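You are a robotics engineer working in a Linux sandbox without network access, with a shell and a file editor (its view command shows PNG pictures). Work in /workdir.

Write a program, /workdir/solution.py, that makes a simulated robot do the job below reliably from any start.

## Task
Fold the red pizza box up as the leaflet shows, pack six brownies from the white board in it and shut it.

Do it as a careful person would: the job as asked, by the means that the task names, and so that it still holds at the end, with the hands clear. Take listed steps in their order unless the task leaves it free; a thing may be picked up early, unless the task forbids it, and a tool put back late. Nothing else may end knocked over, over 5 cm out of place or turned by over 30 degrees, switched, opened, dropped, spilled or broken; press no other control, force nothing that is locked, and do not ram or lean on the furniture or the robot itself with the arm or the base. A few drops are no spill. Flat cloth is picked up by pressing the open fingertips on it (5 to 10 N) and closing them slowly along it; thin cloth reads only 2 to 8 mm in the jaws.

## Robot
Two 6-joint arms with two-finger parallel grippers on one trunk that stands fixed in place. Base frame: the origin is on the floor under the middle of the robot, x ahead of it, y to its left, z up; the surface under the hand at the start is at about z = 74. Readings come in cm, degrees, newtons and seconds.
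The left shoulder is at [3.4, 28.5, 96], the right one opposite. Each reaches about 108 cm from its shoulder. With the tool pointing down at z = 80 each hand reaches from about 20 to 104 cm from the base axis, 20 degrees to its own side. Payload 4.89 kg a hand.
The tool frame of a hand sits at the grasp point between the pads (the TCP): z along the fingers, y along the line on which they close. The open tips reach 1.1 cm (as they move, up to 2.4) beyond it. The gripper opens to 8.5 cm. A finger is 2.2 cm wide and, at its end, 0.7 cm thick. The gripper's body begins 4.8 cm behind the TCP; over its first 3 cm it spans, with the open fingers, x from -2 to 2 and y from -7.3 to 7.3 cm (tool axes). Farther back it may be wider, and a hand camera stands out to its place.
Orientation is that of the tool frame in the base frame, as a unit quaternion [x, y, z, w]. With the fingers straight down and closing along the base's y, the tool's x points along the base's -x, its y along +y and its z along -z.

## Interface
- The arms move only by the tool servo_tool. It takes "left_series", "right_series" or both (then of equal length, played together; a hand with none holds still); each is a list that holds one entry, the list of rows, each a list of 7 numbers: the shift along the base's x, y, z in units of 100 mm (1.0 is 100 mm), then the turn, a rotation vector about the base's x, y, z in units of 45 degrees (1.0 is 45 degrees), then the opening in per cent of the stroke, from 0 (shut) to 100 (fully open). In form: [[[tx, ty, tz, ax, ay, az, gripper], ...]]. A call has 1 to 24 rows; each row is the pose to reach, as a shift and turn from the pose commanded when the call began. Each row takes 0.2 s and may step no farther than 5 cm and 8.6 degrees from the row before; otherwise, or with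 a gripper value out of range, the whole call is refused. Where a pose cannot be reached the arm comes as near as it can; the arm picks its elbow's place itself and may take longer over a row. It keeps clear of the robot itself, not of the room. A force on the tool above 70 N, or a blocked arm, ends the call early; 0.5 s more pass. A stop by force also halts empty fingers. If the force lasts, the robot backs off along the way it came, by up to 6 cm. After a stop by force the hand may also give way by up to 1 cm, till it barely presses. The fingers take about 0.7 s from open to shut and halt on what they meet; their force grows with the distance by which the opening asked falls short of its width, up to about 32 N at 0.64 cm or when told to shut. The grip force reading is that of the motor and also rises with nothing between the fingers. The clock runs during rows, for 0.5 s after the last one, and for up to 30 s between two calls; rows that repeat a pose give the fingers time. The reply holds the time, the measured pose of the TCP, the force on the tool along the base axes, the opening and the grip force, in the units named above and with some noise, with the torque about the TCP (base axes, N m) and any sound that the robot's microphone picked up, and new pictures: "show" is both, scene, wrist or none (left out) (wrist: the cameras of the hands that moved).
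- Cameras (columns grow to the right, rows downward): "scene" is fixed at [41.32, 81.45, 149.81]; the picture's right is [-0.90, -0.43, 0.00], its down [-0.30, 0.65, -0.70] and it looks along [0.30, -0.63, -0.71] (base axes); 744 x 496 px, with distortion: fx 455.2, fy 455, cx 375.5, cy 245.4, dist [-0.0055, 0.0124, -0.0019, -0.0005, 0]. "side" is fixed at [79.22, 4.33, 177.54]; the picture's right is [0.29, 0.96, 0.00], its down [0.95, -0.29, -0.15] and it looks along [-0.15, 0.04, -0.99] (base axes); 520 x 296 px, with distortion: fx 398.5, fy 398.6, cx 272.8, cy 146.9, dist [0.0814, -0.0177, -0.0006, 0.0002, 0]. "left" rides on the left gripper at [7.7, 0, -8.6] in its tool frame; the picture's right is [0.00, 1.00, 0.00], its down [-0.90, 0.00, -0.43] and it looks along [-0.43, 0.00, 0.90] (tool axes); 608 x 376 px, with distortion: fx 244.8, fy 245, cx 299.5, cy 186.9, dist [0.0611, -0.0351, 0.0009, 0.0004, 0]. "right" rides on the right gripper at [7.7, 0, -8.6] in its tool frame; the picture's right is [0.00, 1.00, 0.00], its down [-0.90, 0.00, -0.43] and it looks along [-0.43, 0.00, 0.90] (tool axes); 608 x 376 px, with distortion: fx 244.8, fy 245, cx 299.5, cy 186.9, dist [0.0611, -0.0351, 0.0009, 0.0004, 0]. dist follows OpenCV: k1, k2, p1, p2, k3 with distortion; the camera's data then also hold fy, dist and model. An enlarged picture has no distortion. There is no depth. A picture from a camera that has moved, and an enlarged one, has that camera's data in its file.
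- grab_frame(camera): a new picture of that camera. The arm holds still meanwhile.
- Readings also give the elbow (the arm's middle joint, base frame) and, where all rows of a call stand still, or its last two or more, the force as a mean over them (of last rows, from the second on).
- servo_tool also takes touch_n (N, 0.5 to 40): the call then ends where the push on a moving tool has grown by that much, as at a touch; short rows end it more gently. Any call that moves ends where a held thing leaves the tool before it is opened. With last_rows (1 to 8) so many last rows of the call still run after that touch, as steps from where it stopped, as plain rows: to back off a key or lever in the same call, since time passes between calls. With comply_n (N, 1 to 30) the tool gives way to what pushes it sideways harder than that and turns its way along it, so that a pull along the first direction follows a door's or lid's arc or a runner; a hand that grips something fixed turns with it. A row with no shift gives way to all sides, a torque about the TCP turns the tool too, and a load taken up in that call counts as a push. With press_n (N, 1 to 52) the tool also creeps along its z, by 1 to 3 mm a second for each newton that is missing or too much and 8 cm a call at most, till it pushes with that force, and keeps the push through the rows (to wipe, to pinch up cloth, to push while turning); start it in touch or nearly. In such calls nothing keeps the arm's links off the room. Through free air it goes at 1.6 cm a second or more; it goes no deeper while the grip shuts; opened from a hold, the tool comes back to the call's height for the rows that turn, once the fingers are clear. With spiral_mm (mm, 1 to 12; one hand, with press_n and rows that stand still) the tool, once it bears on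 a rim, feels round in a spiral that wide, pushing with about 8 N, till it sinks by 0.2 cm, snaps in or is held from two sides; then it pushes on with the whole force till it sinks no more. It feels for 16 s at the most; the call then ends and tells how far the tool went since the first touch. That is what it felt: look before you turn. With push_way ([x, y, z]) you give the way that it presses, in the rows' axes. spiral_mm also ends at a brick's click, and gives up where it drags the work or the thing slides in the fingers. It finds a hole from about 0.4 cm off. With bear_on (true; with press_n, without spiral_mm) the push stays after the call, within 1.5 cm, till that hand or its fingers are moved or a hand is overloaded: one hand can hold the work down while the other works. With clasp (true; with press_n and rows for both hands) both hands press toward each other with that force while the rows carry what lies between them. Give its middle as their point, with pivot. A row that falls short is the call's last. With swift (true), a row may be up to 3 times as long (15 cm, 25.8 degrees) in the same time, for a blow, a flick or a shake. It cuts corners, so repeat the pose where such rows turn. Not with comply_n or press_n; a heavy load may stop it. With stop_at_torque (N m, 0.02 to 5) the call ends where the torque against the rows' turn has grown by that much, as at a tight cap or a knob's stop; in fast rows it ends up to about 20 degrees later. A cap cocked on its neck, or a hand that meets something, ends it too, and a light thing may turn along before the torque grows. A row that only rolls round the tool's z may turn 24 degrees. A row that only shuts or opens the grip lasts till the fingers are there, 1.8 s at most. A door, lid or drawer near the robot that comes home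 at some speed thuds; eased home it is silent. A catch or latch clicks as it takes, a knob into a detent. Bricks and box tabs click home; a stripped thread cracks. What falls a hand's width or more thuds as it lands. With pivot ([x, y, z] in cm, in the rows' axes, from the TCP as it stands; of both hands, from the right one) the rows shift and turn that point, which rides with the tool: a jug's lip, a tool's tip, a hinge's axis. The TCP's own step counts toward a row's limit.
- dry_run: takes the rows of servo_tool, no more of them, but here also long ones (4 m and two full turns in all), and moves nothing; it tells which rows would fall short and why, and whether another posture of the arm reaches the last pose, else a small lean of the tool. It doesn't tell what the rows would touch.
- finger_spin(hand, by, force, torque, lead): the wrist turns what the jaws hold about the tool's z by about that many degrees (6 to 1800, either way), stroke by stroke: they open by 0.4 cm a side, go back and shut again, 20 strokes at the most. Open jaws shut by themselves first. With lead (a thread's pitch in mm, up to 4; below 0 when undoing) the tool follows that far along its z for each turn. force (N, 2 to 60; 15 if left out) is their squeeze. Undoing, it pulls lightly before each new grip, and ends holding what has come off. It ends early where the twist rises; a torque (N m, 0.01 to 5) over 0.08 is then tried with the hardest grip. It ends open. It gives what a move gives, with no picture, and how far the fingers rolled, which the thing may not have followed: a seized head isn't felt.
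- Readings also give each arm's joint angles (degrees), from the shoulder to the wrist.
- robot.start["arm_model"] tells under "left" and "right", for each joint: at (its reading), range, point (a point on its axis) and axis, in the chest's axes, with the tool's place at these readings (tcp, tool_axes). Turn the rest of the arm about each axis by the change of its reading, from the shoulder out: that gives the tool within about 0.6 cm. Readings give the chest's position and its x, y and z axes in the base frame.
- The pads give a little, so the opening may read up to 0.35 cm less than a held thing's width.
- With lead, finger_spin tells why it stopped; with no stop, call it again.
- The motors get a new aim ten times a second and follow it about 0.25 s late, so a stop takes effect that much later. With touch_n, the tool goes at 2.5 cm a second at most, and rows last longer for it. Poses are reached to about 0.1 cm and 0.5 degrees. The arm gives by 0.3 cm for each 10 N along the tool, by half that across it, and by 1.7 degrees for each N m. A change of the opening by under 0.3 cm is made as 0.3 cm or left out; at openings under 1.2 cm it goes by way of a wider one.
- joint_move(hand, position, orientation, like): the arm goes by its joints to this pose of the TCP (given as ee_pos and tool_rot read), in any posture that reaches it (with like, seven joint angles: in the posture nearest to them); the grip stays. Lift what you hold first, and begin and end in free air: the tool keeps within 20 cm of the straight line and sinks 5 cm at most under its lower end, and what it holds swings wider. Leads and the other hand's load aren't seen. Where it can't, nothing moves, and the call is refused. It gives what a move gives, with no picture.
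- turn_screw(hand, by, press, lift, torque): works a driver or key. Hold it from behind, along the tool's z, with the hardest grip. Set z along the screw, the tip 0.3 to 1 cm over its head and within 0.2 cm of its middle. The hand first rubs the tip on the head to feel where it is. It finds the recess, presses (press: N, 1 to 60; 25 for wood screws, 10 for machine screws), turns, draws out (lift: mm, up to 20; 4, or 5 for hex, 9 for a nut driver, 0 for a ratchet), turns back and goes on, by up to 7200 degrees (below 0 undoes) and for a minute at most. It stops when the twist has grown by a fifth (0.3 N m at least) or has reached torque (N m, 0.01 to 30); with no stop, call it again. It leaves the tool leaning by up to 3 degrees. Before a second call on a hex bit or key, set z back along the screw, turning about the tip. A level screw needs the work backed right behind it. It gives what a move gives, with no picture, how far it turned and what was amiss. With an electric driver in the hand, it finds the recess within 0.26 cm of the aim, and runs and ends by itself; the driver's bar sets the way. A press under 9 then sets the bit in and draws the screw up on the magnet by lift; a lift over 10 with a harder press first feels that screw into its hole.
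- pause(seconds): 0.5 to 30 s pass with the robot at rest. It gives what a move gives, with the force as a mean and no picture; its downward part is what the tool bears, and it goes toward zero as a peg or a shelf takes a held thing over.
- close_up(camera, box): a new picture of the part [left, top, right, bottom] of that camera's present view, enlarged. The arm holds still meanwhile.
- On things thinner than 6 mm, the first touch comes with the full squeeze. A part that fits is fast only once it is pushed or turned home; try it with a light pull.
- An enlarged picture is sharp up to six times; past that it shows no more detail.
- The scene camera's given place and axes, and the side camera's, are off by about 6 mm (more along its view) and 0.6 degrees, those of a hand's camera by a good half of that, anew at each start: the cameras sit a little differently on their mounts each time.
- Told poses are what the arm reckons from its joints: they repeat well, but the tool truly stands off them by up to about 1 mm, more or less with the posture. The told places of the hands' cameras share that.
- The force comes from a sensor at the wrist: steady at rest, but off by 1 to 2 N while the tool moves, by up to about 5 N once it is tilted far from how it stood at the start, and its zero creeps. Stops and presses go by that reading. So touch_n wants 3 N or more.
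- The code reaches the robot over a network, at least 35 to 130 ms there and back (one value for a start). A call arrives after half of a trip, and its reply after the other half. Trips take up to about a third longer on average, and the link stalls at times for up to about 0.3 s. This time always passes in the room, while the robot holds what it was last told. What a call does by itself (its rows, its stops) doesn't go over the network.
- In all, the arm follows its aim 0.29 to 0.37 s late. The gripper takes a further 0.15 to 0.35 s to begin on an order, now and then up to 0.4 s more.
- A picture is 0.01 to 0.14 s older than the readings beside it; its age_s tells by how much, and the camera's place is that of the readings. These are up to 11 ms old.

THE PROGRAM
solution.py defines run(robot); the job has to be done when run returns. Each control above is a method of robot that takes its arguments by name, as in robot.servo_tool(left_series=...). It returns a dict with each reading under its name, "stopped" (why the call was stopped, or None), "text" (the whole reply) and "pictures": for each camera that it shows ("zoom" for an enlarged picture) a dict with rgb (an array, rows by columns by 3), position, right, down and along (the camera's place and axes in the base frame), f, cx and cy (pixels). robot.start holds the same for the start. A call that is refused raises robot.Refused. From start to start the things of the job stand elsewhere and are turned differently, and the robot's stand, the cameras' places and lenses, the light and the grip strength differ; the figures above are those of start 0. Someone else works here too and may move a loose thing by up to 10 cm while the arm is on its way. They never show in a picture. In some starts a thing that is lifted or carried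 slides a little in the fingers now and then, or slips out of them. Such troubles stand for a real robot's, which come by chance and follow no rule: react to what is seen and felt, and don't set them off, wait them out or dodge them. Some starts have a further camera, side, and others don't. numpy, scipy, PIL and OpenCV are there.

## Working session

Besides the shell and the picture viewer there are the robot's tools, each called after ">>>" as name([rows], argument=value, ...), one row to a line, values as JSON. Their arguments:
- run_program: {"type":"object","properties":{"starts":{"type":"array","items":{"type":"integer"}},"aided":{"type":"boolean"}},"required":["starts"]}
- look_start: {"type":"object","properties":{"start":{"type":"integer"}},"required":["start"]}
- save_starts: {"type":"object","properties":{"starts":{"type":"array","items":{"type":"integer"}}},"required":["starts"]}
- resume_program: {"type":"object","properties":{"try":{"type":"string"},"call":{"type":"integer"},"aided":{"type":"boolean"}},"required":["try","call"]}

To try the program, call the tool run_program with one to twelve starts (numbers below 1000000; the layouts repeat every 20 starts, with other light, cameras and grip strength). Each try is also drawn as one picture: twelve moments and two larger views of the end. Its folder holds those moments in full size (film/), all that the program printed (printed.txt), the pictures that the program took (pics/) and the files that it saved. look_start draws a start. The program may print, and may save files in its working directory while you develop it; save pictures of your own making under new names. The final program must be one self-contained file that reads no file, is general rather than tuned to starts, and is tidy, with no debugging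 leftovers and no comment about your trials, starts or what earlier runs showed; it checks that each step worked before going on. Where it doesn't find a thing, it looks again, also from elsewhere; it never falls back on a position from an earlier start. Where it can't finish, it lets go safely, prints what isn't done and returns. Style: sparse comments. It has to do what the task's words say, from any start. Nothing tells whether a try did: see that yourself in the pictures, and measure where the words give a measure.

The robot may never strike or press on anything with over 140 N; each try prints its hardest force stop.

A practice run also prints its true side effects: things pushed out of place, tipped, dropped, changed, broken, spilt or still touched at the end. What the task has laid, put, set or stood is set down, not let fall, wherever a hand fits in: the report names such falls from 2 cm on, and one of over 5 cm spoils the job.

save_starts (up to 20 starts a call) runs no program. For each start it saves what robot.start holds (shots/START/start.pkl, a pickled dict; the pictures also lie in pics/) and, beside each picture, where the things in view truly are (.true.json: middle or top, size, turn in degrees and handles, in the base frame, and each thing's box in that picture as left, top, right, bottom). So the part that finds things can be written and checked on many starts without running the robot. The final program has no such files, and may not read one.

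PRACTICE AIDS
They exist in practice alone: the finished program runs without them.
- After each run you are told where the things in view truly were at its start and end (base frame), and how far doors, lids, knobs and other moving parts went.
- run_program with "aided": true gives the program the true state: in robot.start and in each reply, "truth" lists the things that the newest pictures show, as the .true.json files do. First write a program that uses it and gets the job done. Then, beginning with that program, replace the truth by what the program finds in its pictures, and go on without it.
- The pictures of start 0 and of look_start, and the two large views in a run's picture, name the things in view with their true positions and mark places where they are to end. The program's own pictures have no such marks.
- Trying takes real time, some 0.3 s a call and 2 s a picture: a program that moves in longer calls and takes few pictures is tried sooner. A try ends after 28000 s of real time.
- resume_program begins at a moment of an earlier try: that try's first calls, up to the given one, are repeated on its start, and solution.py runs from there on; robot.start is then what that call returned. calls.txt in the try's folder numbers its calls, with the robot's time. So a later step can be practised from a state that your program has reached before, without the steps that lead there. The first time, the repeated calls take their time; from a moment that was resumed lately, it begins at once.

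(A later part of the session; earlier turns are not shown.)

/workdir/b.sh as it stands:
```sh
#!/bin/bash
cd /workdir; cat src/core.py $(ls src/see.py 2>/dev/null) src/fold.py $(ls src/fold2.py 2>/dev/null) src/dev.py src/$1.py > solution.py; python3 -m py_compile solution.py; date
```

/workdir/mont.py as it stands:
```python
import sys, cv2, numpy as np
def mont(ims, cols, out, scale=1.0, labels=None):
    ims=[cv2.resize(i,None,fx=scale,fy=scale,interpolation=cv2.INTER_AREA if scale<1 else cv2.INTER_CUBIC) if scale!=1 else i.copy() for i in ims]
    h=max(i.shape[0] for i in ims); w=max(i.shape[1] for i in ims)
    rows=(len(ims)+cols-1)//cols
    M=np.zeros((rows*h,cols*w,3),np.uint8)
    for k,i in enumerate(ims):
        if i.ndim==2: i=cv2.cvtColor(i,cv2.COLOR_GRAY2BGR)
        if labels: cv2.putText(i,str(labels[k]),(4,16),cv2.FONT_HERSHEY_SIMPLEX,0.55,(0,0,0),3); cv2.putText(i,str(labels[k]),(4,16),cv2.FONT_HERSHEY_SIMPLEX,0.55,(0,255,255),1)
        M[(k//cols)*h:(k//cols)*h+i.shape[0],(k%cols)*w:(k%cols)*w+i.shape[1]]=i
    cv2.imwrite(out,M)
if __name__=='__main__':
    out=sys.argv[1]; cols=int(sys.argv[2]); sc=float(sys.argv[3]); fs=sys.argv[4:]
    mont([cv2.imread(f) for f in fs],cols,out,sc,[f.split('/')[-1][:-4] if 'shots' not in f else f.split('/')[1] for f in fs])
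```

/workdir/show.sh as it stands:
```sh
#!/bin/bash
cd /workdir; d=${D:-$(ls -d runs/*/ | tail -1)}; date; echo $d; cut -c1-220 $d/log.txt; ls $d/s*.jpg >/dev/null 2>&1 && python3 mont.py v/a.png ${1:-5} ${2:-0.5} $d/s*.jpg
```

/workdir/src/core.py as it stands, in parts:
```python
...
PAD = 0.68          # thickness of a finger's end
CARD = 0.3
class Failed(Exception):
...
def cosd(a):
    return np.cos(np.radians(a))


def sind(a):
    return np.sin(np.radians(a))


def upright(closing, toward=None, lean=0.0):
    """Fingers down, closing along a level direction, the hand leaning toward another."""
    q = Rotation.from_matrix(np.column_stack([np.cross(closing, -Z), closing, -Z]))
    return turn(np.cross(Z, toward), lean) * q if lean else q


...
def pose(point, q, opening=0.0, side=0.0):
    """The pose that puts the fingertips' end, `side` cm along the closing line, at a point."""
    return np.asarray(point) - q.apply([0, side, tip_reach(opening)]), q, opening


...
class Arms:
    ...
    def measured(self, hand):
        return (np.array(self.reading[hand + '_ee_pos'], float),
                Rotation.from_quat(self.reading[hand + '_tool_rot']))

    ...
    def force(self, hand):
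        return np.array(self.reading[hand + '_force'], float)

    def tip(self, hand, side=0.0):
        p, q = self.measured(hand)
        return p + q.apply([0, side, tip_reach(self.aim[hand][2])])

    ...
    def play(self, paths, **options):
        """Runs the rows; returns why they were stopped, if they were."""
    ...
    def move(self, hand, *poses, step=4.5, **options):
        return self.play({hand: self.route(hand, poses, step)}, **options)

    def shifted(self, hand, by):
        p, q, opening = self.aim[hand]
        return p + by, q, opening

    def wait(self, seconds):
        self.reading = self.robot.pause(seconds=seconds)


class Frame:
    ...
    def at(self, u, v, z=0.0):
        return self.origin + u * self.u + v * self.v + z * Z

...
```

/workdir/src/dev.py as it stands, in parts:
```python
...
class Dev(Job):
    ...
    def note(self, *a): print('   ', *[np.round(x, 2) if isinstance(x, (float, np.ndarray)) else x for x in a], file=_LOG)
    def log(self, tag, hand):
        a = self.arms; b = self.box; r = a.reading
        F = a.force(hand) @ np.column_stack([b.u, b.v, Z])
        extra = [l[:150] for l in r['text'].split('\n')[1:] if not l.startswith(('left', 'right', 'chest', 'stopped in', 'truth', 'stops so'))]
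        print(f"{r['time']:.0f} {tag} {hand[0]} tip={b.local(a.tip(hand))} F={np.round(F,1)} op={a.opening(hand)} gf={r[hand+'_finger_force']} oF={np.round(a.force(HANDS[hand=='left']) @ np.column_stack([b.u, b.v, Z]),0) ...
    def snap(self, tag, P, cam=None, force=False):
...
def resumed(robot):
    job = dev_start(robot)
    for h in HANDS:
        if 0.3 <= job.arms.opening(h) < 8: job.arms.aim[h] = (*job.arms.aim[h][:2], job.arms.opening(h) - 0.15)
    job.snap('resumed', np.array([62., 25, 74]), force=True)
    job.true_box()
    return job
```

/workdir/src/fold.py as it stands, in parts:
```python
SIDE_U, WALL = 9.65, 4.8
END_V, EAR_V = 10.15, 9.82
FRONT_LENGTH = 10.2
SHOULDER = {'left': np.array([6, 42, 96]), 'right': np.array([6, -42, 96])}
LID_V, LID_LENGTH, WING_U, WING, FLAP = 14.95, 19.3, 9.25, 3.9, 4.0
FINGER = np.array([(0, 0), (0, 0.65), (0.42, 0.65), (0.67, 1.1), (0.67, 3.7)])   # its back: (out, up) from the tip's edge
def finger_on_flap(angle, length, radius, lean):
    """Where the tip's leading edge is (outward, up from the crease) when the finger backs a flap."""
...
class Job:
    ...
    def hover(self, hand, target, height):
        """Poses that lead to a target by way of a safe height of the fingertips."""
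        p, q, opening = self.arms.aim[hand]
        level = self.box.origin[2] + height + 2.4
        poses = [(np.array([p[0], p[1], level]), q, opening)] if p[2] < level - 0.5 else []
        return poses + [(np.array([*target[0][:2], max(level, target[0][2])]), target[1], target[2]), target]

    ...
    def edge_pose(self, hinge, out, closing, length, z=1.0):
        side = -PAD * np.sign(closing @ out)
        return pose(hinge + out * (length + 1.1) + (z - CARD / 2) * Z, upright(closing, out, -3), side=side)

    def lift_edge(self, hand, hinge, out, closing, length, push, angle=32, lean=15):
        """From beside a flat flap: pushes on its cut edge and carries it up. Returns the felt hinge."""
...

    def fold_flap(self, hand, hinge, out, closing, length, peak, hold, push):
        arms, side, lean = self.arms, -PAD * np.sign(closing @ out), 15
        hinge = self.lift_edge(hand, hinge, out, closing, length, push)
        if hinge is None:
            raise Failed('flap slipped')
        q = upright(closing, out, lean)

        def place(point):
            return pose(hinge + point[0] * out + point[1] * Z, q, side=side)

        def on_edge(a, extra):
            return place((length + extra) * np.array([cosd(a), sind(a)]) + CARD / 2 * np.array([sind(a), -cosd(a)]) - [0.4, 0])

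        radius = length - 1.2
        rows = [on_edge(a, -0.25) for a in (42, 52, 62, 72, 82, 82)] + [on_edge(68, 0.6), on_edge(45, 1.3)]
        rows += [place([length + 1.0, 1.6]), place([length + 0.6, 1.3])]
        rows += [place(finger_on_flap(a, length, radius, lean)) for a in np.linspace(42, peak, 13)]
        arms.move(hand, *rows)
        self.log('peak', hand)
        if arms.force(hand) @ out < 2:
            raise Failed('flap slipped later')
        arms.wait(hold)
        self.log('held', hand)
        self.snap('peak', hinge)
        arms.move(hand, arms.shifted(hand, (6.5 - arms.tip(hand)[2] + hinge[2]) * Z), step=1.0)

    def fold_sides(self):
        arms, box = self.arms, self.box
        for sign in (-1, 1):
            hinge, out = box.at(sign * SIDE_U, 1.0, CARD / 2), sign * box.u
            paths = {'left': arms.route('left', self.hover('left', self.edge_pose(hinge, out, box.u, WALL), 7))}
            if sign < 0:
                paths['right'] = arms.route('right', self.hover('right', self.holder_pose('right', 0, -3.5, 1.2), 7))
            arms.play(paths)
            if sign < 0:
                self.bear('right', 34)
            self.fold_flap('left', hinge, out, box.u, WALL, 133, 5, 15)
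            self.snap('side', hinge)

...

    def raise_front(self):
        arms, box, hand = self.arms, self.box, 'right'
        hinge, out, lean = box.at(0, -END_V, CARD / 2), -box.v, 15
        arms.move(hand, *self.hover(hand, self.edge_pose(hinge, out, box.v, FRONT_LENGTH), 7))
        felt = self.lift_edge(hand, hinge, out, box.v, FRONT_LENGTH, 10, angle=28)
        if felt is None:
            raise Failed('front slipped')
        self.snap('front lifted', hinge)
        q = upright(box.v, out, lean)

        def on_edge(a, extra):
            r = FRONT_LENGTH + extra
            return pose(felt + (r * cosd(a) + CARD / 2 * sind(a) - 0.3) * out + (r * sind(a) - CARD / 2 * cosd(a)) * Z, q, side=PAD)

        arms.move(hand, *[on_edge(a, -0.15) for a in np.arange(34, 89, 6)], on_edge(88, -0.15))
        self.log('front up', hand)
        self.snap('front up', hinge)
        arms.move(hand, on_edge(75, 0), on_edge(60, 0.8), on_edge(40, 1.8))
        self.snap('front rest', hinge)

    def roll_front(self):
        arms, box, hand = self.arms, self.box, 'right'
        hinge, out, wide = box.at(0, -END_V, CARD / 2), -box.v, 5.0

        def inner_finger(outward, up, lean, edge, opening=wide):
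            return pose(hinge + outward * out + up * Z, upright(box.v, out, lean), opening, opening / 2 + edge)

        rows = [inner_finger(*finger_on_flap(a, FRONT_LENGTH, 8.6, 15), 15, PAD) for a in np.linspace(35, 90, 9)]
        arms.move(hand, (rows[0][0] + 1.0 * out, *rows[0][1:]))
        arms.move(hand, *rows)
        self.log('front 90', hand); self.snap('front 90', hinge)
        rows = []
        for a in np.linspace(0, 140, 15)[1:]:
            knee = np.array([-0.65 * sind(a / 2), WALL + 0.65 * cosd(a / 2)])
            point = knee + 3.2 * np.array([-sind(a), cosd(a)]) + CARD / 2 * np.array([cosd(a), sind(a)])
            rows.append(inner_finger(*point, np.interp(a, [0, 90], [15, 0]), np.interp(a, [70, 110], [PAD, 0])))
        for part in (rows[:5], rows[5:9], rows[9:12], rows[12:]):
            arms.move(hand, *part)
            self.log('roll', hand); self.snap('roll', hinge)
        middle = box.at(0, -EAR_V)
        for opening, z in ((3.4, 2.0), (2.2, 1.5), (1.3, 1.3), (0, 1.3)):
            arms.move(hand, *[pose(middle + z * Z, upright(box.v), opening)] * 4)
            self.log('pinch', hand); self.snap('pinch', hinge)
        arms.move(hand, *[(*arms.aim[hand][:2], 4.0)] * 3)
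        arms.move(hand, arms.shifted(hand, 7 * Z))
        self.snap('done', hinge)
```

```bash
cd /workdir && ./show.sh 3 0.8
```

```text
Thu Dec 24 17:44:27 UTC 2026
runs/018_start11/
    [1] resumed: LF=75 LB=75 RB=76 LS=73 RS=73 [([63.1, 26.0, 74.1], -5.0, 0)]
    box [63.1 26.  74. ] -5.04
101 edge r tip=[  0.02 -20.77   0.03] F=[-0.1 -8.6  1.2] op=0.0 gf=25.7 oF=[ 0. -2. 29.] 
    [2] e: LB=75 RB=76 LS=73 LF=75 [([63.1, 26.0, 74.1], -5.0, 0)]
103 up r tip=[  0.05 -20.79   0.12] F=[-0.1 -8.1 -0.4] op=0.0 gf=26.8 oF=[ 1. -1. 29.] 
    [3] e: LB=75 RB=76 LS=73 LF=75 [([63.1, 26.0, 74.1], -5.0, 0)]
104 up r tip=[  0.04 -20.73   0.28] F=[-0.4 -7.7 -0.5] op=0.0 gf=25.9 oF=[ 0. -1. 29.] 
    [4] e: LB=75 FW=1 RB=76 LS=73 LF=75 [([63.1, 26.0, 74.1], -5.0, 0)]
106 up r tip=[  0.03 -20.67   0.57] F=[ 1.4 -8.4 -0.3] op=0.0 gf=25.9 oF=[ 0. -0. 29.] 
    [5] e: IN=1 TOP=1 LB=75 FW=2 RB=76 LS=73 LF=75 [([63.1, 26.1, 74.1], -5.0, 0)]
107 up r tip=[  0.02 -20.62   0.98] F=[ 0.5 -9.3 -0.1] op=0.0 gf=26.7 oF=[ 0.  0. 29.] 
    [6] e: IN=3 TOP=3 LB=75 RB=76 FW=3 LF=75 RF=77 [([63.1, 26.1, 74.1], -5.0, 0)]
108 up r tip=[  0.02 -20.54   1.5 ] F=[ 1.1 -6.7  0. ] op=0.0 gf=26.4 oF=[-0.  1. 30.] 
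    [7] e: IN=4 TOP=4 LB=75 RB=76 FW=4 LF=75 RF=77 [([63.1, 26.1, 74.1], -5.0, 0)]
110 up r tip=[  0.01 -20.05   2.18] F=[ 0.3 -0.5 -0.5] op=0.0 gf=26.6 oF=[-0.  1. 29.] 
    [8] e: LB=75 RB=76 LF=75 RF=77 [([63.1, 26.1, 74.1], -5.0, 0)]
111 up r tip=[ -0.03 -19.26   2.92] F=[ 0.5 -0.4 -0.8] op=0.0 gf=26.8 oF=[ 0. -0. 29.] 
    [9] e: LB=75 RB=76 LF=75 RF=77 [([63.1, 26.1, 74.1], -5.0, 0)]
```

```bash
cd /workdir && cat > src/m2.py <<'EOF'
def run(robot):
    job = resumed(robot); job.half = 12
    arms, box, hand = job.arms, job.box, 'right'
    hinge, out, closing, length = box.at(0, -END_V, CARD / 2), -box.v, box.v, FRONT_LENGTH
    arms.move(hand, *job.hover(hand, job.edge_pose(hinge, out, box.v, FRONT_LENGTH), 7))
    side = PAD
    arms.move(hand, arms.shifted(hand, -1.25 * Z), step=0.25, touch_n=3)
    press = dict(press_n=16, push_way=[float(c) for c in -out])
    arms.play({hand: [arms.shifted(hand, -0.8 * min(k / 3, 1) * out) for k in range(1, 8)]}, **press)
    job.log('edge', hand); job.snap('e', hinge, cam='right')
    lean = -3
    for dz, dv, l, n in ((2.0, 0.3, 3, 16), (1.5, 0.6, 10, 14), (1.5, 1.0, 15, 10), (1.2, 1.5, 15, 8), (1.0, 2, 15, 6)):
        t = arms.tip(hand, side) + arms.aim[hand][0] - arms.measured(hand)[0]
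        press['press_n'] = n
        arms.play({hand: [pose(t + (dz * Z - dv * out) * k / 4, upright(closing, out, lean + (l - lean) * k / 4), side=side) for k in range(1, 5)]}, **press)
        lean = l
        job.log('up', hand); job.snap('e', hinge, cam='right')
    arms.move(hand, arms.shifted(hand, 5 * out))
    job.snap('e', hinge, cam='right')
EOF
./b.sh m2
```

```text
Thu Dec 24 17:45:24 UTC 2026
```

>>> resume_program(try="016_start11", call=41, aided=true)

```text
start 11: the program ran to its end; ended at 111 s after 18 calls; force stops 0; side effects: cake box is still touched; picture: runs/019_start11/film.png
truly, at the start (base frame, cm): red pizza box middle [62.8, 26.2, 74.1], turned -5.0 degrees; brownie middle [57.7, -6.5, 76.2], turned 89.0 degrees; red pizza box inside top [62.8, 26.4, 74.3], turned -5.0 degrees; brownie middle [57.7, -14.5, 76.2], turned 86.0 degrees; brownie middle [65.7, -6.5, 76.2], turned 93.0 degrees; brownie middle [65.7, -14.5, 76.2], turned 96.0 degrees; brownie middle [73.7, -14.4, 76.2], turned 87.0 degrees; brownie middle [73.7, -6.4, 76.2], turned 94.0 degrees; skinning box front clip middle [67.0, -30.1, 74.6], turned to 0.0 degrees (shut 0.0, open 90.0); skinning box right clip middle [56.7, -37.5, 74.6], turned to 0.0 degrees (shut 0.0, open 90.0); skinning box lid middle [67.0, -37.5, 75.7], turned -180.0 degrees; red pizza box left front ear middle [49.8, 14.4, 74.1], turned to -0.0 degrees (shut 90.0, open 0.0); red pizza box left side middle [50.8, 27.1, 74.1], turned to 0.0 degrees (shut 90.0, open 0.0); skinning box back clip middle [67.0, -44.8, 74.6], turned to 0.0 degrees (shut 0.0, open 90.0); red pizza box front wall middle [61.8, 13.6, 74.1], turned to -0.0 degrees (shut 90.0, open 0.0);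 red pizza box wall top middle [61.6, 10.9, 74.1], turned to -0.0 degrees (shut 90.0, open 0.0)
truly, at the end (base frame, cm): red pizza box middle [63.1, 26.2, 74.1], turned -5.0 degrees; brownie middle [57.7, -6.5, 76.2], turned 89.0 degrees; red pizza box inside top [63.1, 26.4, 74.3], turned -5.0 degrees; brownie middle [57.7, -14.5, 76.2], turned 86.0 degrees; brownie middle [65.7, -6.5, 76.2], turned 93.0 degrees; brownie middle [65.7, -14.5, 76.2], turned 96.0 degrees; brownie middle [73.7, -14.4, 76.2], turned 87.0 degrees; brownie middle [73.7, -6.4, 76.2], turned 94.0 degrees; red pizza box back wall middle [64.2, 38.8, 74.1], turned to 0.2 degrees (shut 90.0, open 0.0); red pizza box left back ear middle [56.2, 37.4, 77.2], turned to 75.4 degrees (shut 90.0, open 0.0); red pizza box right back ear middle [71.8, 36.0, 77.2], turned to 75.6 degrees (shut 90.0, open 0.0); red pizza box inner wall middle [61.6, 8.3, 74.2], turned to -1.6 degrees (shut 90.0, open 0.0); red pizza box wall top middle [61.8, 11.0, 74.2], turned to 1.6 degrees (shut 90.0, open 0.0); red pizza box front wall middle [62.0, 13.7, 74.2], turned to -0.0 degrees (shut 90.0, open 0.0); red pizza box left side middle [52.8, 27.1, 76.5], turned to 73.2 degrees (shut 90.0, open 0.0); red pizza box right side middle [73.4, 25.4, 76.5], turned to 73.4 degrees (shut 90.0, open 0.0)
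truly, parts that move: skinning box front clip turns from 0 (shut) to 90 (open) degrees: 0 at the start, 0 to 0 on the way, 0 at the end; skinning box right clip turns from 0 (shut) to 90 (open) degrees: 0 at the start, 0 to 0 on the way, 0 at the end; red pizza box left front ear turns from 90 (shut) to 0 (open) degrees: -0 at the start, -0 to 75.6 on the way, 75 at the end; red pizza box left side turns from 90 (shut) to 0 (open) degrees: 0 at the start, 0 to 73.2 on the way, 73.2 at the end; skinning box back clip turns from 0 (shut) to 90 (open) degrees: 0 at the start, 0 to 0 on the way, 0 at the end; red pizza box front wall turns from 90 (shut) to 0 (open) degrees: -0 at the start, -0 to 7.5 on the way, -0 at the end; red pizza box wall top turns from 90 (shut) to 0 (open) degrees: -0 at the start, -0 to 14.3 on the way, 1.6 at the end; red pizza box back wall turns from 90 (shut) to 0 (open) degrees: 0.2 at the start, 0.2 to 0.2 on the way, 0.2 at the end
```

```bash
cd /workdir && ./show.sh 4 0.75
```

```text
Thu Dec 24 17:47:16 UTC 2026
runs/019_start11/
    [1] resumed: LF=75 LB=75 RB=76 LS=73 RS=73 [([63.1, 26.0, 74.1], -5.0, 0)]
    box [63.1 26.  74. ] -5.04
102 edge r tip=[  0.09 -20.54   0.03] F=[  0.  -13.9   3.5] op=0.0 gf=27.2 oF=[-0.  2. 31.] 
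    [2] e: LB=75 RB=76 LS=73 LF=75 [([63.1, 26.2, 74.1], -5.0, 0)]
103 up r tip=[  0.08 -20.15   1.92] F=[ -0.6 -13.8   1.8] op=0.0 gf=27.0 oF=[-1.  3. 31.] 
    [3] e: IN=8 TOP=9 LB=75 RB=76 FW=3 LF=75 RF=77 [([63.1, 26.2, 74.1], -5.0, 0)]
105 up r tip=[  0.04 -19.5    3.42] F=[ -1.3 -11.1   3. ] op=0.0 gf=26.6 oF=[-1.  3. 31.] 
    [4] e: IN=14 TOP=14 LB=75 RB=76 FW=8 LF=75 RF=77 [([63.1, 26.2, 74.1], -5.0, 0)]
106 up r tip=[ -0.03 -18.5    4.82] F=[-0.8 -0.6  0.5] op=0.0 gf=26.8 oF=[-1.  3. 31.] 
    [5] e: IN=-2 TOP=2 LB=75 RB=76 LF=75 RF=77 [([63.1, 26.2, 74.1], -5.0, 0)]
108 up r tip=[  0.02 -16.24   5.99] F=[-0.7 -1.   0.1] op=0.0 gf=27.1 oF=[-0.  2. 31.] 
    [6] e: IN=-2 TOP=2 LB=75 RB=76 LF=75 RF=77 [([63.1, 26.2, 74.1], -5.0, 0)]
110 up r tip=[  0.02 -14.33   7.05] F=[-0.7 -1.  -0.1] op=0.0 gf=27.3 oF=[-1.  3. 31.] 
    [7] e: LB=75 RB=76 TOP=2 IN=-2 LF=75 RF=77 [([63.1, 26.2, 74.1], -5.0, 0)]
    [8] e: LB=75 RB=76 IN=-2 TOP=2 LS=73 RS=73 [([63.1, 26.2, 74.1], -5.0, 0)]
```

View /workdir/v/a.png

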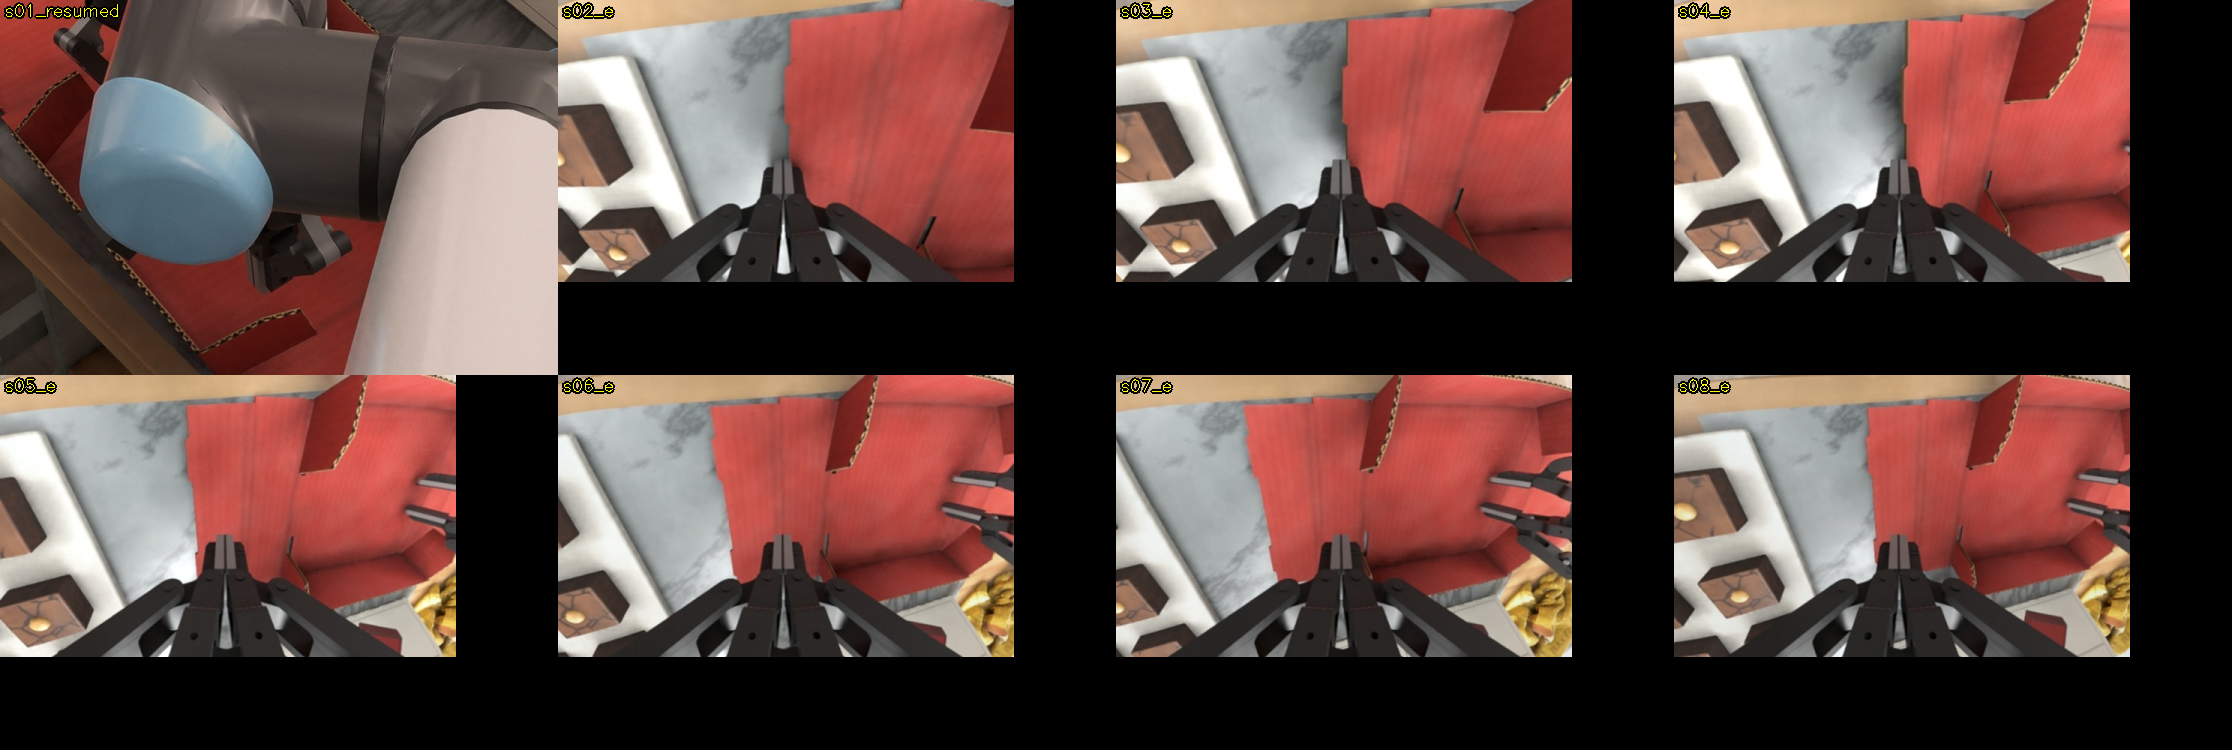

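```bash
cd /workdir && python3 - <<'EOF'
s=open('src/fold.py').read()
a=s.index("    def fold_flap("); b=s.index("    def fold_sides(")
s=s[:a]+'''    def crease(self, hand, hinge, out, closing, length, push):
        """Carries a flat flap up by its edge and lets it spring back half way. Returns the felt hinge."""
        arms, side = self.arms, -PAD * np.sign(closing @ out)
        hinge = self.lift_edge(hand, hinge, out, closing, length, push)
        if hinge is None:
            raise Failed('flap slipped')
        q = upright(closing, out, LEAN)

        def on_edge(a, extra):
            r = length + extra
            return pose(hinge + (r * cosd(a) + CARD / 2 * sind(a) - 0.4) * out + (r * sind(a) - CARD / 2 * cosd(a)) * Z, q, side=side)

        arms.move(hand, *[on_edge(a, -0.25) for a in (42, 52, 62, 72, 82, 82)], on_edge(68, 0.6), on_edge(45, 1.3), on_edge(35, 2.0))
        return hinge

    def fold_flap(self, hand, hinge, out, closing, length, peak, hold, push):
        arms, side = self.arms, -PAD * np.sign(closing @ out)
        hinge = self.crease(hand, hinge, out, closing, length, push)
        q = upright(closing, out, LEAN)
        points = [(length + 0.6, 1.3)] + [finger_on_flap(a, length, length - 1.2, LEAN) for a in np.linspace(42, peak, 13)]
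        arms.move(hand, *[pose(hinge + x * out + max(z, 1.0) * Z, q, side=side) for x, z in points])
        self.log('peak', hand)
        if arms.force(hand) @ out < 2:
            raise Failed('flap slipped later')
        arms.wait(hold)
        self.snap('peak', hinge)
        arms.move(hand, arms.shifted(hand, (6.5 - arms.tip(hand)[2] + hinge[2]) * Z), step=1.0)

'''+s[b:]
a=s.index("    def raise_front("); b=s.index("    def roll_front(")
s=s[:a]+'''    def raise_front(self):
        arms, box, hand = self.arms, self.box, 'right'
        knee, out = box.at(0, -END_V - WALL - 0.3, CARD / 2), -box.v
        arms.move(hand, *self.hover(hand, self.edge_pose(knee, out, box.v, 5.1), 7))
        felt = self.crease(hand, knee, out, box.v, 5.1, 16)
        self.log('curled', hand); self.snap('curled', knee)
        hinge = felt + (-WALL - 0.3 + 0.3) * out

        def outer_finger(outward, up, opening):
            return pose(hinge + outward * out + up * Z, upright(box.v, out, LEAN), opening, -opening / 2)

        def pinching(wall, inner, opening=0.0):
            x, z = np.array([WALL, 0.65, 2.2]) @ [(cosd(a), sind(a)) for a in (wall, (wall + inner) / 2, inner)]
            return pose(hinge + x * out + z * Z, upright(box.v, out, 90 - inner), opening)

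        lifted = arms.shifted(hand, 2.5 * Z)
        arms.move(hand, lifted, *[outer_finger(10.6, 4.6, 6.0)] * 3, outer_finger(10.2, 1.2, 6.0))
        self.log('astride', hand); self.snap('astride', knee)
        arms.move(hand, outer_finger(8.5, 1.4, 6.0), outer_finger(7.2, 1.8, 4.5), outer_finger(6.5, 2.2, 2.5), pinching(0, 75, 1.0), *[pinching(0, 75)] * 4)
        self.log('pinched', hand); self.snap('pinched', knee)
        arms.move(hand, *[pinching(a, 75 + a * 0.28) for a in np.linspace(0, 92, 13)])
        self.log('front up', hand); self.snap('front up', hinge)
        arms.move(hand, *[pinching(92, 101, 3.0)] * 3, (pinching(92, 101, 3.0)[0] + 4 * Z, *pinching(92, 101, 3.0)[1:]))
        self.snap('front rest', hinge)

'''+s[b:]
s=s.replace("FRONT_LENGTH = 10.2\n","FRONT_LENGTH = 10.2\nLEAN = 15\n")
open('src/fold.py','w').write(s)
open('src/m2.py','w').write('''
def run(robot):
    job = resumed(robot); job.cam = 'right'
    try:
        job.raise_front()
    except Failed as e:
        job.note('FAILED', str(e)); job.snap('failed', job.box.at(0, 0))
''')
EOF
./b.sh m2
```

```text
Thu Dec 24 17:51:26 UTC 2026
```

>>> resume_program(try="016_start11", call=41, aided=true)

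```text
start 11: the program ran to its end; ended at 119 s after 16 calls; force stops 0; side effects: cake box is still touched; picture: runs/020_start11/film.png
truly, at the start (base frame, cm): red pizza box middle [62.8, 26.2, 74.1], turned -5.0 degrees; brownie middle [57.7, -6.5, 76.2], turned 89.0 degrees; red pizza box inside top [62.8, 26.4, 74.3], turned -5.0 degrees; brownie middle [57.7, -14.5, 76.2], turned 86.0 degrees; brownie middle [65.7, -6.5, 76.2], turned 93.0 degrees; brownie middle [65.7, -14.5, 76.2], turned 96.0 degrees; brownie middle [73.7, -14.4, 76.2], turned 87.0 degrees; brownie middle [73.7, -6.4, 76.2], turned 94.0 degrees; skinning box front clip middle [67.0, -30.1, 74.6], turned to 0.0 degrees (shut 0.0, open 90.0); skinning box right clip middle [56.7, -37.5, 74.6], turned to 0.0 degrees (shut 0.0, open 90.0); skinning box lid middle [67.0, -37.5, 75.7], turned -180.0 degrees; red pizza box left front ear middle [49.8, 14.4, 74.1], turned to -0.0 degrees (shut 90.0, open 0.0); red pizza box left side middle [50.8, 27.1, 74.1], turned to 0.0 degrees (shut 90.0, open 0.0); skinning box back clip middle [67.0, -44.8, 74.6], turned to 0.0 degrees (shut 0.0, open 90.0); red pizza box front wall middle [61.8, 13.6, 74.1], turned to -0.0 degrees (shut 90.0, open 0.0); red pizza box wall top middle [61.6, 10.9, 74.1], turned to -0.0 degrees (shut 90.0, open 0.0)
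truly, at the end (base frame, cm): red pizza box middle [63.1, 26.2, 74.1], turned -5.0 degrees; brownie middle [57.7, -6.5, 76.2], turned 89.0 degrees; red pizza box inside top [63.1, 26.4, 74.3], turned -5.0 degrees; brownie middle [57.7, -14.5, 76.2], turned 86.0 degrees; brownie middle [65.7, -6.5, 76.2], turned 93.0 degrees; brownie middle [65.7, -14.5, 76.2], turned 96.0 degrees; brownie middle [73.7, -14.4, 76.2], turned 87.0 degrees; brownie middle [73.7, -6.4, 76.2], turned 94.0 degrees; red pizza box back wall middle [64.2, 38.8, 74.2], turned to 0.3 degrees (shut 90.0, open 0.0); red pizza box left back ear middle [56.1, 37.3, 77.2], turned to 75.4 degrees (shut 90.0, open 0.0); red pizza box right back ear middle [71.8, 36.0, 77.2], turned to 75.6 degrees (shut 90.0, open 0.0); red pizza box inner wall middle [61.9, 11.9, 80.4], turned to 30.0 degrees (shut 90.0, open 0.0); red pizza box wall top middle [62.0, 12.5, 77.8], turned to 6.4 degrees (shut 90.0, open 0.0); red pizza box front wall middle [62.1, 14.4, 75.9], turned to 44.9 degrees (shut 90.0, open 0.0); red pizza box left side middle [52.8, 27.1, 76.5], turned to 72.6 degrees (shut 90.0, open 0.0); red pizza box right side middle [73.4, 25.4, 76.5], turned to 73.2 degrees (shut 90.0, open 0.0)
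truly, parts that move: skinning box front clip turns from 0 (shut) to 90 (open) degrees: 0 at the start, 0 to 0 on the way, 0 at the end; skinning box right clip turns from 0 (shut) to 90 (open) degrees: 0 at the start, 0 to 0 on the way, 0 at the end; red pizza box left front ear turns from 90 (shut) to 0 (open) degrees: -0 at the start, -0 to 91.9 on the way, 91.9 at the end; red pizza box left side turns from 90 (shut) to 0 (open) degrees: 0 at the start, 0 to 73.2 on the way, 72.6 at the end; skinning box back clip turns from 0 (shut) to 90 (open) degrees: 0 at the start, 0 to 0 on the way, 0 at the end; red pizza box front wall turns from 90 (shut) to 0 (open) degrees: -0 at the start, -0 to 91 on the way, 44.9 at the end; red pizza box wall top turns from 90 (shut) to 0 (open) degrees: -0 at the start, -0 to 17.1 on the way, 6.4 at the end; red pizza box back wall turns from 90 (shut) to 0 (open) degrees: 0.2 at the start, 0.2 to 1.3 on the way, 0.3 at the end
```

```bash
cd /workdir && ./show.sh 3 0.75
```

```text
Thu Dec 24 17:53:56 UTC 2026
runs/020_start11/
    [1] resumed: LF=75 LB=75 RB=76 LS=73 RS=73 [([63.1, 26.0, 74.1], -5.0, 0)]
    box [63.1 26.  74. ] -5.04
100 table r tip=[ -0.   -22.04   0.05] F=[ 0.1 -0.5 -0.3] op=0.0 gf=26.8 oF=[ 0. -2. 29.] stopped in row 6 (right hand): the force on the tool changed
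101 edge r tip=[  0.05 -20.56   0.04] F=[ -0.  -14.8   3.8] op=0.0 gf=27.2 oF=[ 0.  2. 29.] 
104 risen r tip=[  0.09 -19.56   2.62] F=[ -1.6 -13.9   4.3] op=0.0 gf=27.0 oF=[ 1.  4. 30.] 
    felt -0.63 -0.69
107 curled r tip=[ -0.1  -20.67   4.  ] F=[-1.  -0.4  0.2] op=0.0 gf=26.4 oF=[ 0.  3. 31.] 
    [2] curled: IN=32 LB=75 RB=76 TOP=5 LS=73 RS=73 [([63.1, 26.2, 74.1], -5.0, 0)]
110 astride r tip=[ -0.02 -17.11   2.11] F=[-0.5 -1.   0.3] op=6.04 gf=0.1 oF=[-1.  4. 29.] 
    [3] astride: IN=32 TOP=5 LB=75 RB=76 LF=75 RF=77 [([63.1, 26.2, 74.1], -5.0, 0)]
113 pinched r tip=[ -0.07 -15.73   2.67] F=[-1.2 -2.8  0.6] op=0.29 gf=28.0 oF=[-0.  4. 29.] 
    [4] pinched: IN=54 TOP=13 FW=8 LB=75 RB=76 LF=75 RF=77 [([63.1, 26.2, 74.1], -5.0, 0)]
117 front up r tip=[-0.05 -9.38  7.67] F=[-0.3 -5.7 -3.7] op=0.29 gf=28.0 oF=[-1.  4. 30.] 
    [5] front up: IN=8 TOP=2 BW=1 FW=91 LB=75 RB=76 LF=92 RF=92 [([63.1, 26.2, 74.3], -5.0, 1)]
    [6] front rest: LB=75 RB=76 IN=30 TOP=6 FW=45 LS=73 RS=73 [([63.1, 26.2, 74.1], -5.0, 0)]
```

View /workdir/v/a.png

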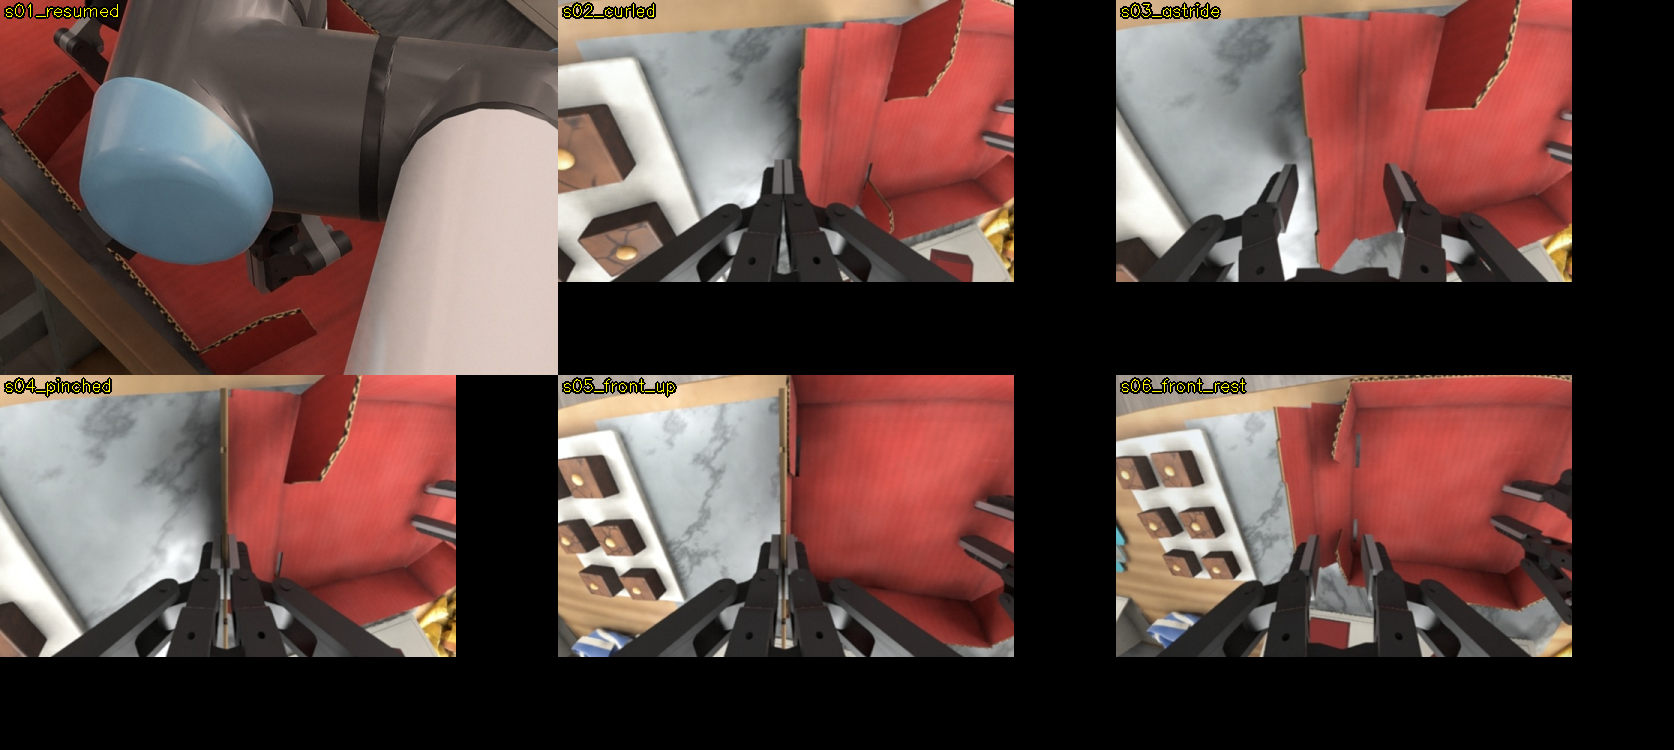

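```bash
cd /workdir && python3 - <<'EOF'
s=open('src/fold.py').read()
a=s.index("        rows = [inner_finger(*finger_on_flap(a, FRONT_LENGTH"); b=s.index("        middle = box.at(0, -EAR_V)")
s=s[:a]+'''        arms.move(hand, inner_finger(7.0, 10.5, LEAN, PAD), inner_finger(6.5, 7.0, LEAN, PAD))
        rows = [inner_finger(x, 7.2, LEAN, PAD) for x in np.linspace(5, -1, 6)]
        arms.move(hand, *rows)
        self.log('front 90', hand); self.snap('front 90', hinge)
        rows = []
        for a in np.linspace(50, 140, 10):
            knee = np.array([-0.65 * sind(a / 2), WALL + 0.65 * cosd(a / 2)])
            point = knee + 3.2 * np.array([-sind(a), cosd(a)]) + CARD / 2 * np.array([cosd(a), sind(a)])
            rows.append(inner_finger(*point, np.interp(a, [50, 90], [LEAN, 0]), np.interp(a, [70, 110], [PAD, 0])))
        for part in (rows[:3], rows[3:5], rows[5:7], rows[7:9], rows[9:]):
            arms.move(hand, *part)
            self.log('roll', hand); self.snap('roll', hinge)
'''+s[b:]
s=s.replace("return pose(hinge + x * out + z * Z, upright(box.v, out, 90 - inner), opening)","return pose(hinge + x * out + (z - 0.3 * sind(wall)) * Z, upright(box.v, out, 90 - inner), opening)")
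open('src/fold.py','w').write(s)
open('src/m2.py','w').write('''
def run(robot):
    job = resumed(robot); job.cam = 'right'
    try:
        job.roll_front()
    except Failed as e:
        job.note('FAILED', str(e)); job.snap('failed', job.box.at(0, 0))
''')
EOF
./b.sh m2; tail -3 runs/020_start11/calls.txt
```

```text
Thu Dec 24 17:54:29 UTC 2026
55 116.8 s grab_frame
56 119.3 s servo_tool
57 119.4 s grab_frame
```

>>> resume_program(try="020_start11", call=56, aided=true)

```text
start 11: the program ran to its end; ended at 145 s after 26 calls; force stops 0; side effects: cake box is still touched; picture: runs/021_start11/film.png
truly, at the start (base frame, cm): red pizza box middle [62.8, 26.2, 74.1], turned -5.0 degrees; brownie middle [57.7, -6.5, 76.2], turned 89.0 degrees; red pizza box inside top [62.8, 26.4, 74.3], turned -5.0 degrees; brownie middle [57.7, -14.5, 76.2], turned 86.0 degrees; brownie middle [65.7, -6.5, 76.2], turned 93.0 degrees; brownie middle [65.7, -14.5, 76.2], turned 96.0 degrees; brownie middle [73.7, -14.4, 76.2], turned 87.0 degrees; brownie middle [73.7, -6.4, 76.2], turned 94.0 degrees; skinning box front clip middle [67.0, -30.1, 74.6], turned to 0.0 degrees (shut 0.0, open 90.0); skinning box right clip middle [56.7, -37.5, 74.6], turned to 0.0 degrees (shut 0.0, open 90.0); skinning box lid middle [67.0, -37.5, 75.7], turned -180.0 degrees; red pizza box left front ear middle [49.8, 14.4, 74.1], turned to -0.0 degrees (shut 90.0, open 0.0); red pizza box left side middle [50.8, 27.1, 74.1], turned to 0.0 degrees (shut 90.0, open 0.0); skinning box back clip middle [67.0, -44.8, 74.6], turned to 0.0 degrees (shut 0.0, open 90.0); red pizza box front wall middle [61.8, 13.6, 74.1], turned to -0.0 degrees (shut 90.0, open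 0.0); red pizza box wall top middle [61.6, 10.9, 74.1], turned to -0.0 degrees (shut 90.0, open 0.0)
truly, at the end (base frame, cm): red pizza box middle [63.1, 26.2, 74.1], turned -5.0 degrees; brownie middle [57.7, -6.5, 76.2], turned 89.0 degrees; red pizza box inside top [63.1, 26.4, 74.3], turned -5.0 degrees; brownie middle [57.7, -14.5, 76.2], turned 86.0 degrees; brownie middle [65.7, -6.5, 76.2], turned 93.0 degrees; brownie middle [65.7, -14.5, 76.2], turned 96.0 degrees; brownie middle [73.7, -14.4, 76.2], turned 87.0 degrees; brownie middle [73.7, -6.4, 76.2], turned 94.0 degrees; red pizza box back wall middle [64.2, 38.7, 74.2], turned to 0.3 degrees (shut 90.0, open 0.0); red pizza box inner wall middle [62.0, 13.1, 80.6], turned to 47.7 degrees (shut 90.0, open 0.0); red pizza box left back ear middle [56.4, 37.3, 77.0], turned to 75.4 degrees (shut 90.0, open 0.0); red pizza box right back ear middle [71.6, 36.0, 77.0], turned to 75.5 degrees (shut 90.0, open 0.0); red pizza box wall top middle [62.0, 12.7, 78.1], turned to 6.6 degrees (shut 90.0, open 0.0); red pizza box front wall middle [62.2, 14.5, 76.0], turned to 49.1 degrees (shut 90.0, open 0.0); red pizza box right front ear middle [69.6, 15.2, 77.1], turned to 77.1 degrees (shut 90.0, open 0.0); red pizza box left front ear middle [54.9, 16.4, 77.1], turned to 76.7 degrees (shut 90.0, open 0.0)
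truly, parts that move: skinning box front clip turns from 0 (shut) to 90 (open) degrees: 0 at the start, 0 to 0 on the way, 0 at the end; skinning box right clip turns from 0 (shut) to 90 (open) degrees: 0 at the start, 0 to 0 on the way, 0 at the end; red pizza box left front ear turns from 90 (shut) to 0 (open) degrees: -0 at the start, -0 to 100.6 on the way, 76.7 at the end; red pizza box left side turns from 90 (shut) to 0 (open) degrees: 0 at the start, 0 to 73.2 on the way, 72.6 at the end; skinning box back clip turns from 0 (shut) to 90 (open) degrees: 0 at the start, 0 to 0 on the way, 0 at the end; red pizza box front wall turns from 90 (shut) to 0 (open) degrees: -0 at the start, -0 to 93.1 on the way, 49.1 at the end; red pizza box wall top turns from 90 (shut) to 0 (open) degrees: -0 at the start, -0 to 17.1 on the way, 6.6 at the end; red pizza box back wall turns from 90 (shut) to 0 (open) degrees: 0.2 at the start, 0.2 to 1.3 on the way, 0.3 at the end
```

```bash
cd /workdir && ./show.sh 4 0.7
```

```text
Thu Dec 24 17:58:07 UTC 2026
runs/021_start11/
    [1] resumed: LB=75 RB=76 IN=30 TOP=6 FW=45 LS=73 RS=73 [([63.1, 26.2, 74.1], -5.0, 0)]
    box [63.1 26.2 74. ] -4.69
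123 front 90 r tip=[  0.01 -12.24   6.52] F=[-0.3 -2.3  0.7] op=4.96 gf=0.0 oF=[-2.  3. 30.] 
    [2] front 90: TOP=9 IN=39 FW=84 LB=75 RB=76 RF=87 LF=87 [([63.1, 26.2, 74.1], -5.0, 0)]
125 roll r tip=[ 0.01 -9.89  6.47] F=[ 0.4 -2.6  3.5] op=5.04 gf=0.1 oF=[-1.  1. 29.] 
    [3] roll: IN=48 TOP=12 FW=93 LB=75 RB=76 RF=100 LF=101 [([63.1, 26.2, 74.1], -5.0, 0)]
126 roll r tip=[ 0.06 -9.13  5.92] F=[-0.3  0.1  6.1] op=5.21 gf=2.3 oF=[-1.  1. 29.] 
    [4] roll: IN=61 TOP=15 FW=89 LB=75 RB=76 RF=98 LF=98 [([63.1, 26.2, 74.1], -5.0, 0)]
128 roll r tip=[ 0.06 -8.94  4.61] F=[0.7 0.3 4.7] op=5.47 gf=1.4 oF=[-2.  3. 29.] 
    [5] roll: IN=69 TOP=15 FW=81 RF=87 LB=75 LF=87 RB=76 [([63.1, 26.2, 74.1], -5.0, 0)]
129 roll r tip=[ 0.06 -9.3   3.59] F=[-0.1  1.   5.4] op=5.59 gf=2.8 oF=[-2.  3. 30.] 
    [6] roll: IN=71 TOP=16 FW=79 RF=86 LF=86 LB=75 RB=76 [([63.1, 26.2, 74.1], -5.0, 0)]
130 roll r tip=[ 0.04 -9.69  3.05] F=[ 1.3 -0.1  5. ] op=5.64 gf=1.3 oF=[-2.  3. 29.] 
    [7] roll: IN=73 TOP=17 FW=77 RF=86 LF=86 LB=75 RB=76 [([63.1, 26.2, 74.1], -5.0, 0)]
132 pinch r tip=[ 0.07 -9.64  2.53] F=[-0.1 -0.9 10.3] op=4.28 gf=9.7 oF=[-2.  3. 29.] 
    [8] pinch: TOP=13 IN=76 FW=81 RF=89 LF=89 LB=75 RB=76 [([63.1, 26.2, 74.1], -5.0, 0)]
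133 pinch r tip=[ 0.07 -9.62  2.27] F=[-1.  -0.4 14.7] op=4.32 gf=9.8 oF=[-2.  3. 29.] 
    [9] pinch: TOP=12 IN=78 FW=81 RF=90 LF=90 LB=75 RB=76 [([63.1, 26.2, 74.1], -5.0, 0)]
135 pinch r tip=[ 0.07 -9.62  2.09] F=[-1.3 -1.2 15. ] op=4.37 gf=11.1 oF=[-2.  3. 28.] 
    [10] pinch: TOP=12 IN=80 FW=81 RF=90 LF=90 LB=75 RB=76 [([63.1, 26.2, 74.1], -5.0, 0)]
141 pinch r tip=[ 0.1  -9.7   1.99] F=[-1.2 -2.8 13.4] op=4.37 gf=10.6 oF=[-0.  2. 28.] 
    [11] pinch: TOP=12 IN=83 FW=80 RF=88 LF=88 LB=75 RB=76 [([63.1, 26.2, 74.1], -5.0, 0)]
    [12] done: IN=48 LB=75 RB=76 TOP=7 FW=49 RF=77 LF=77 [([63.1, 26.2, 74.1], -5.0, 0)]
```

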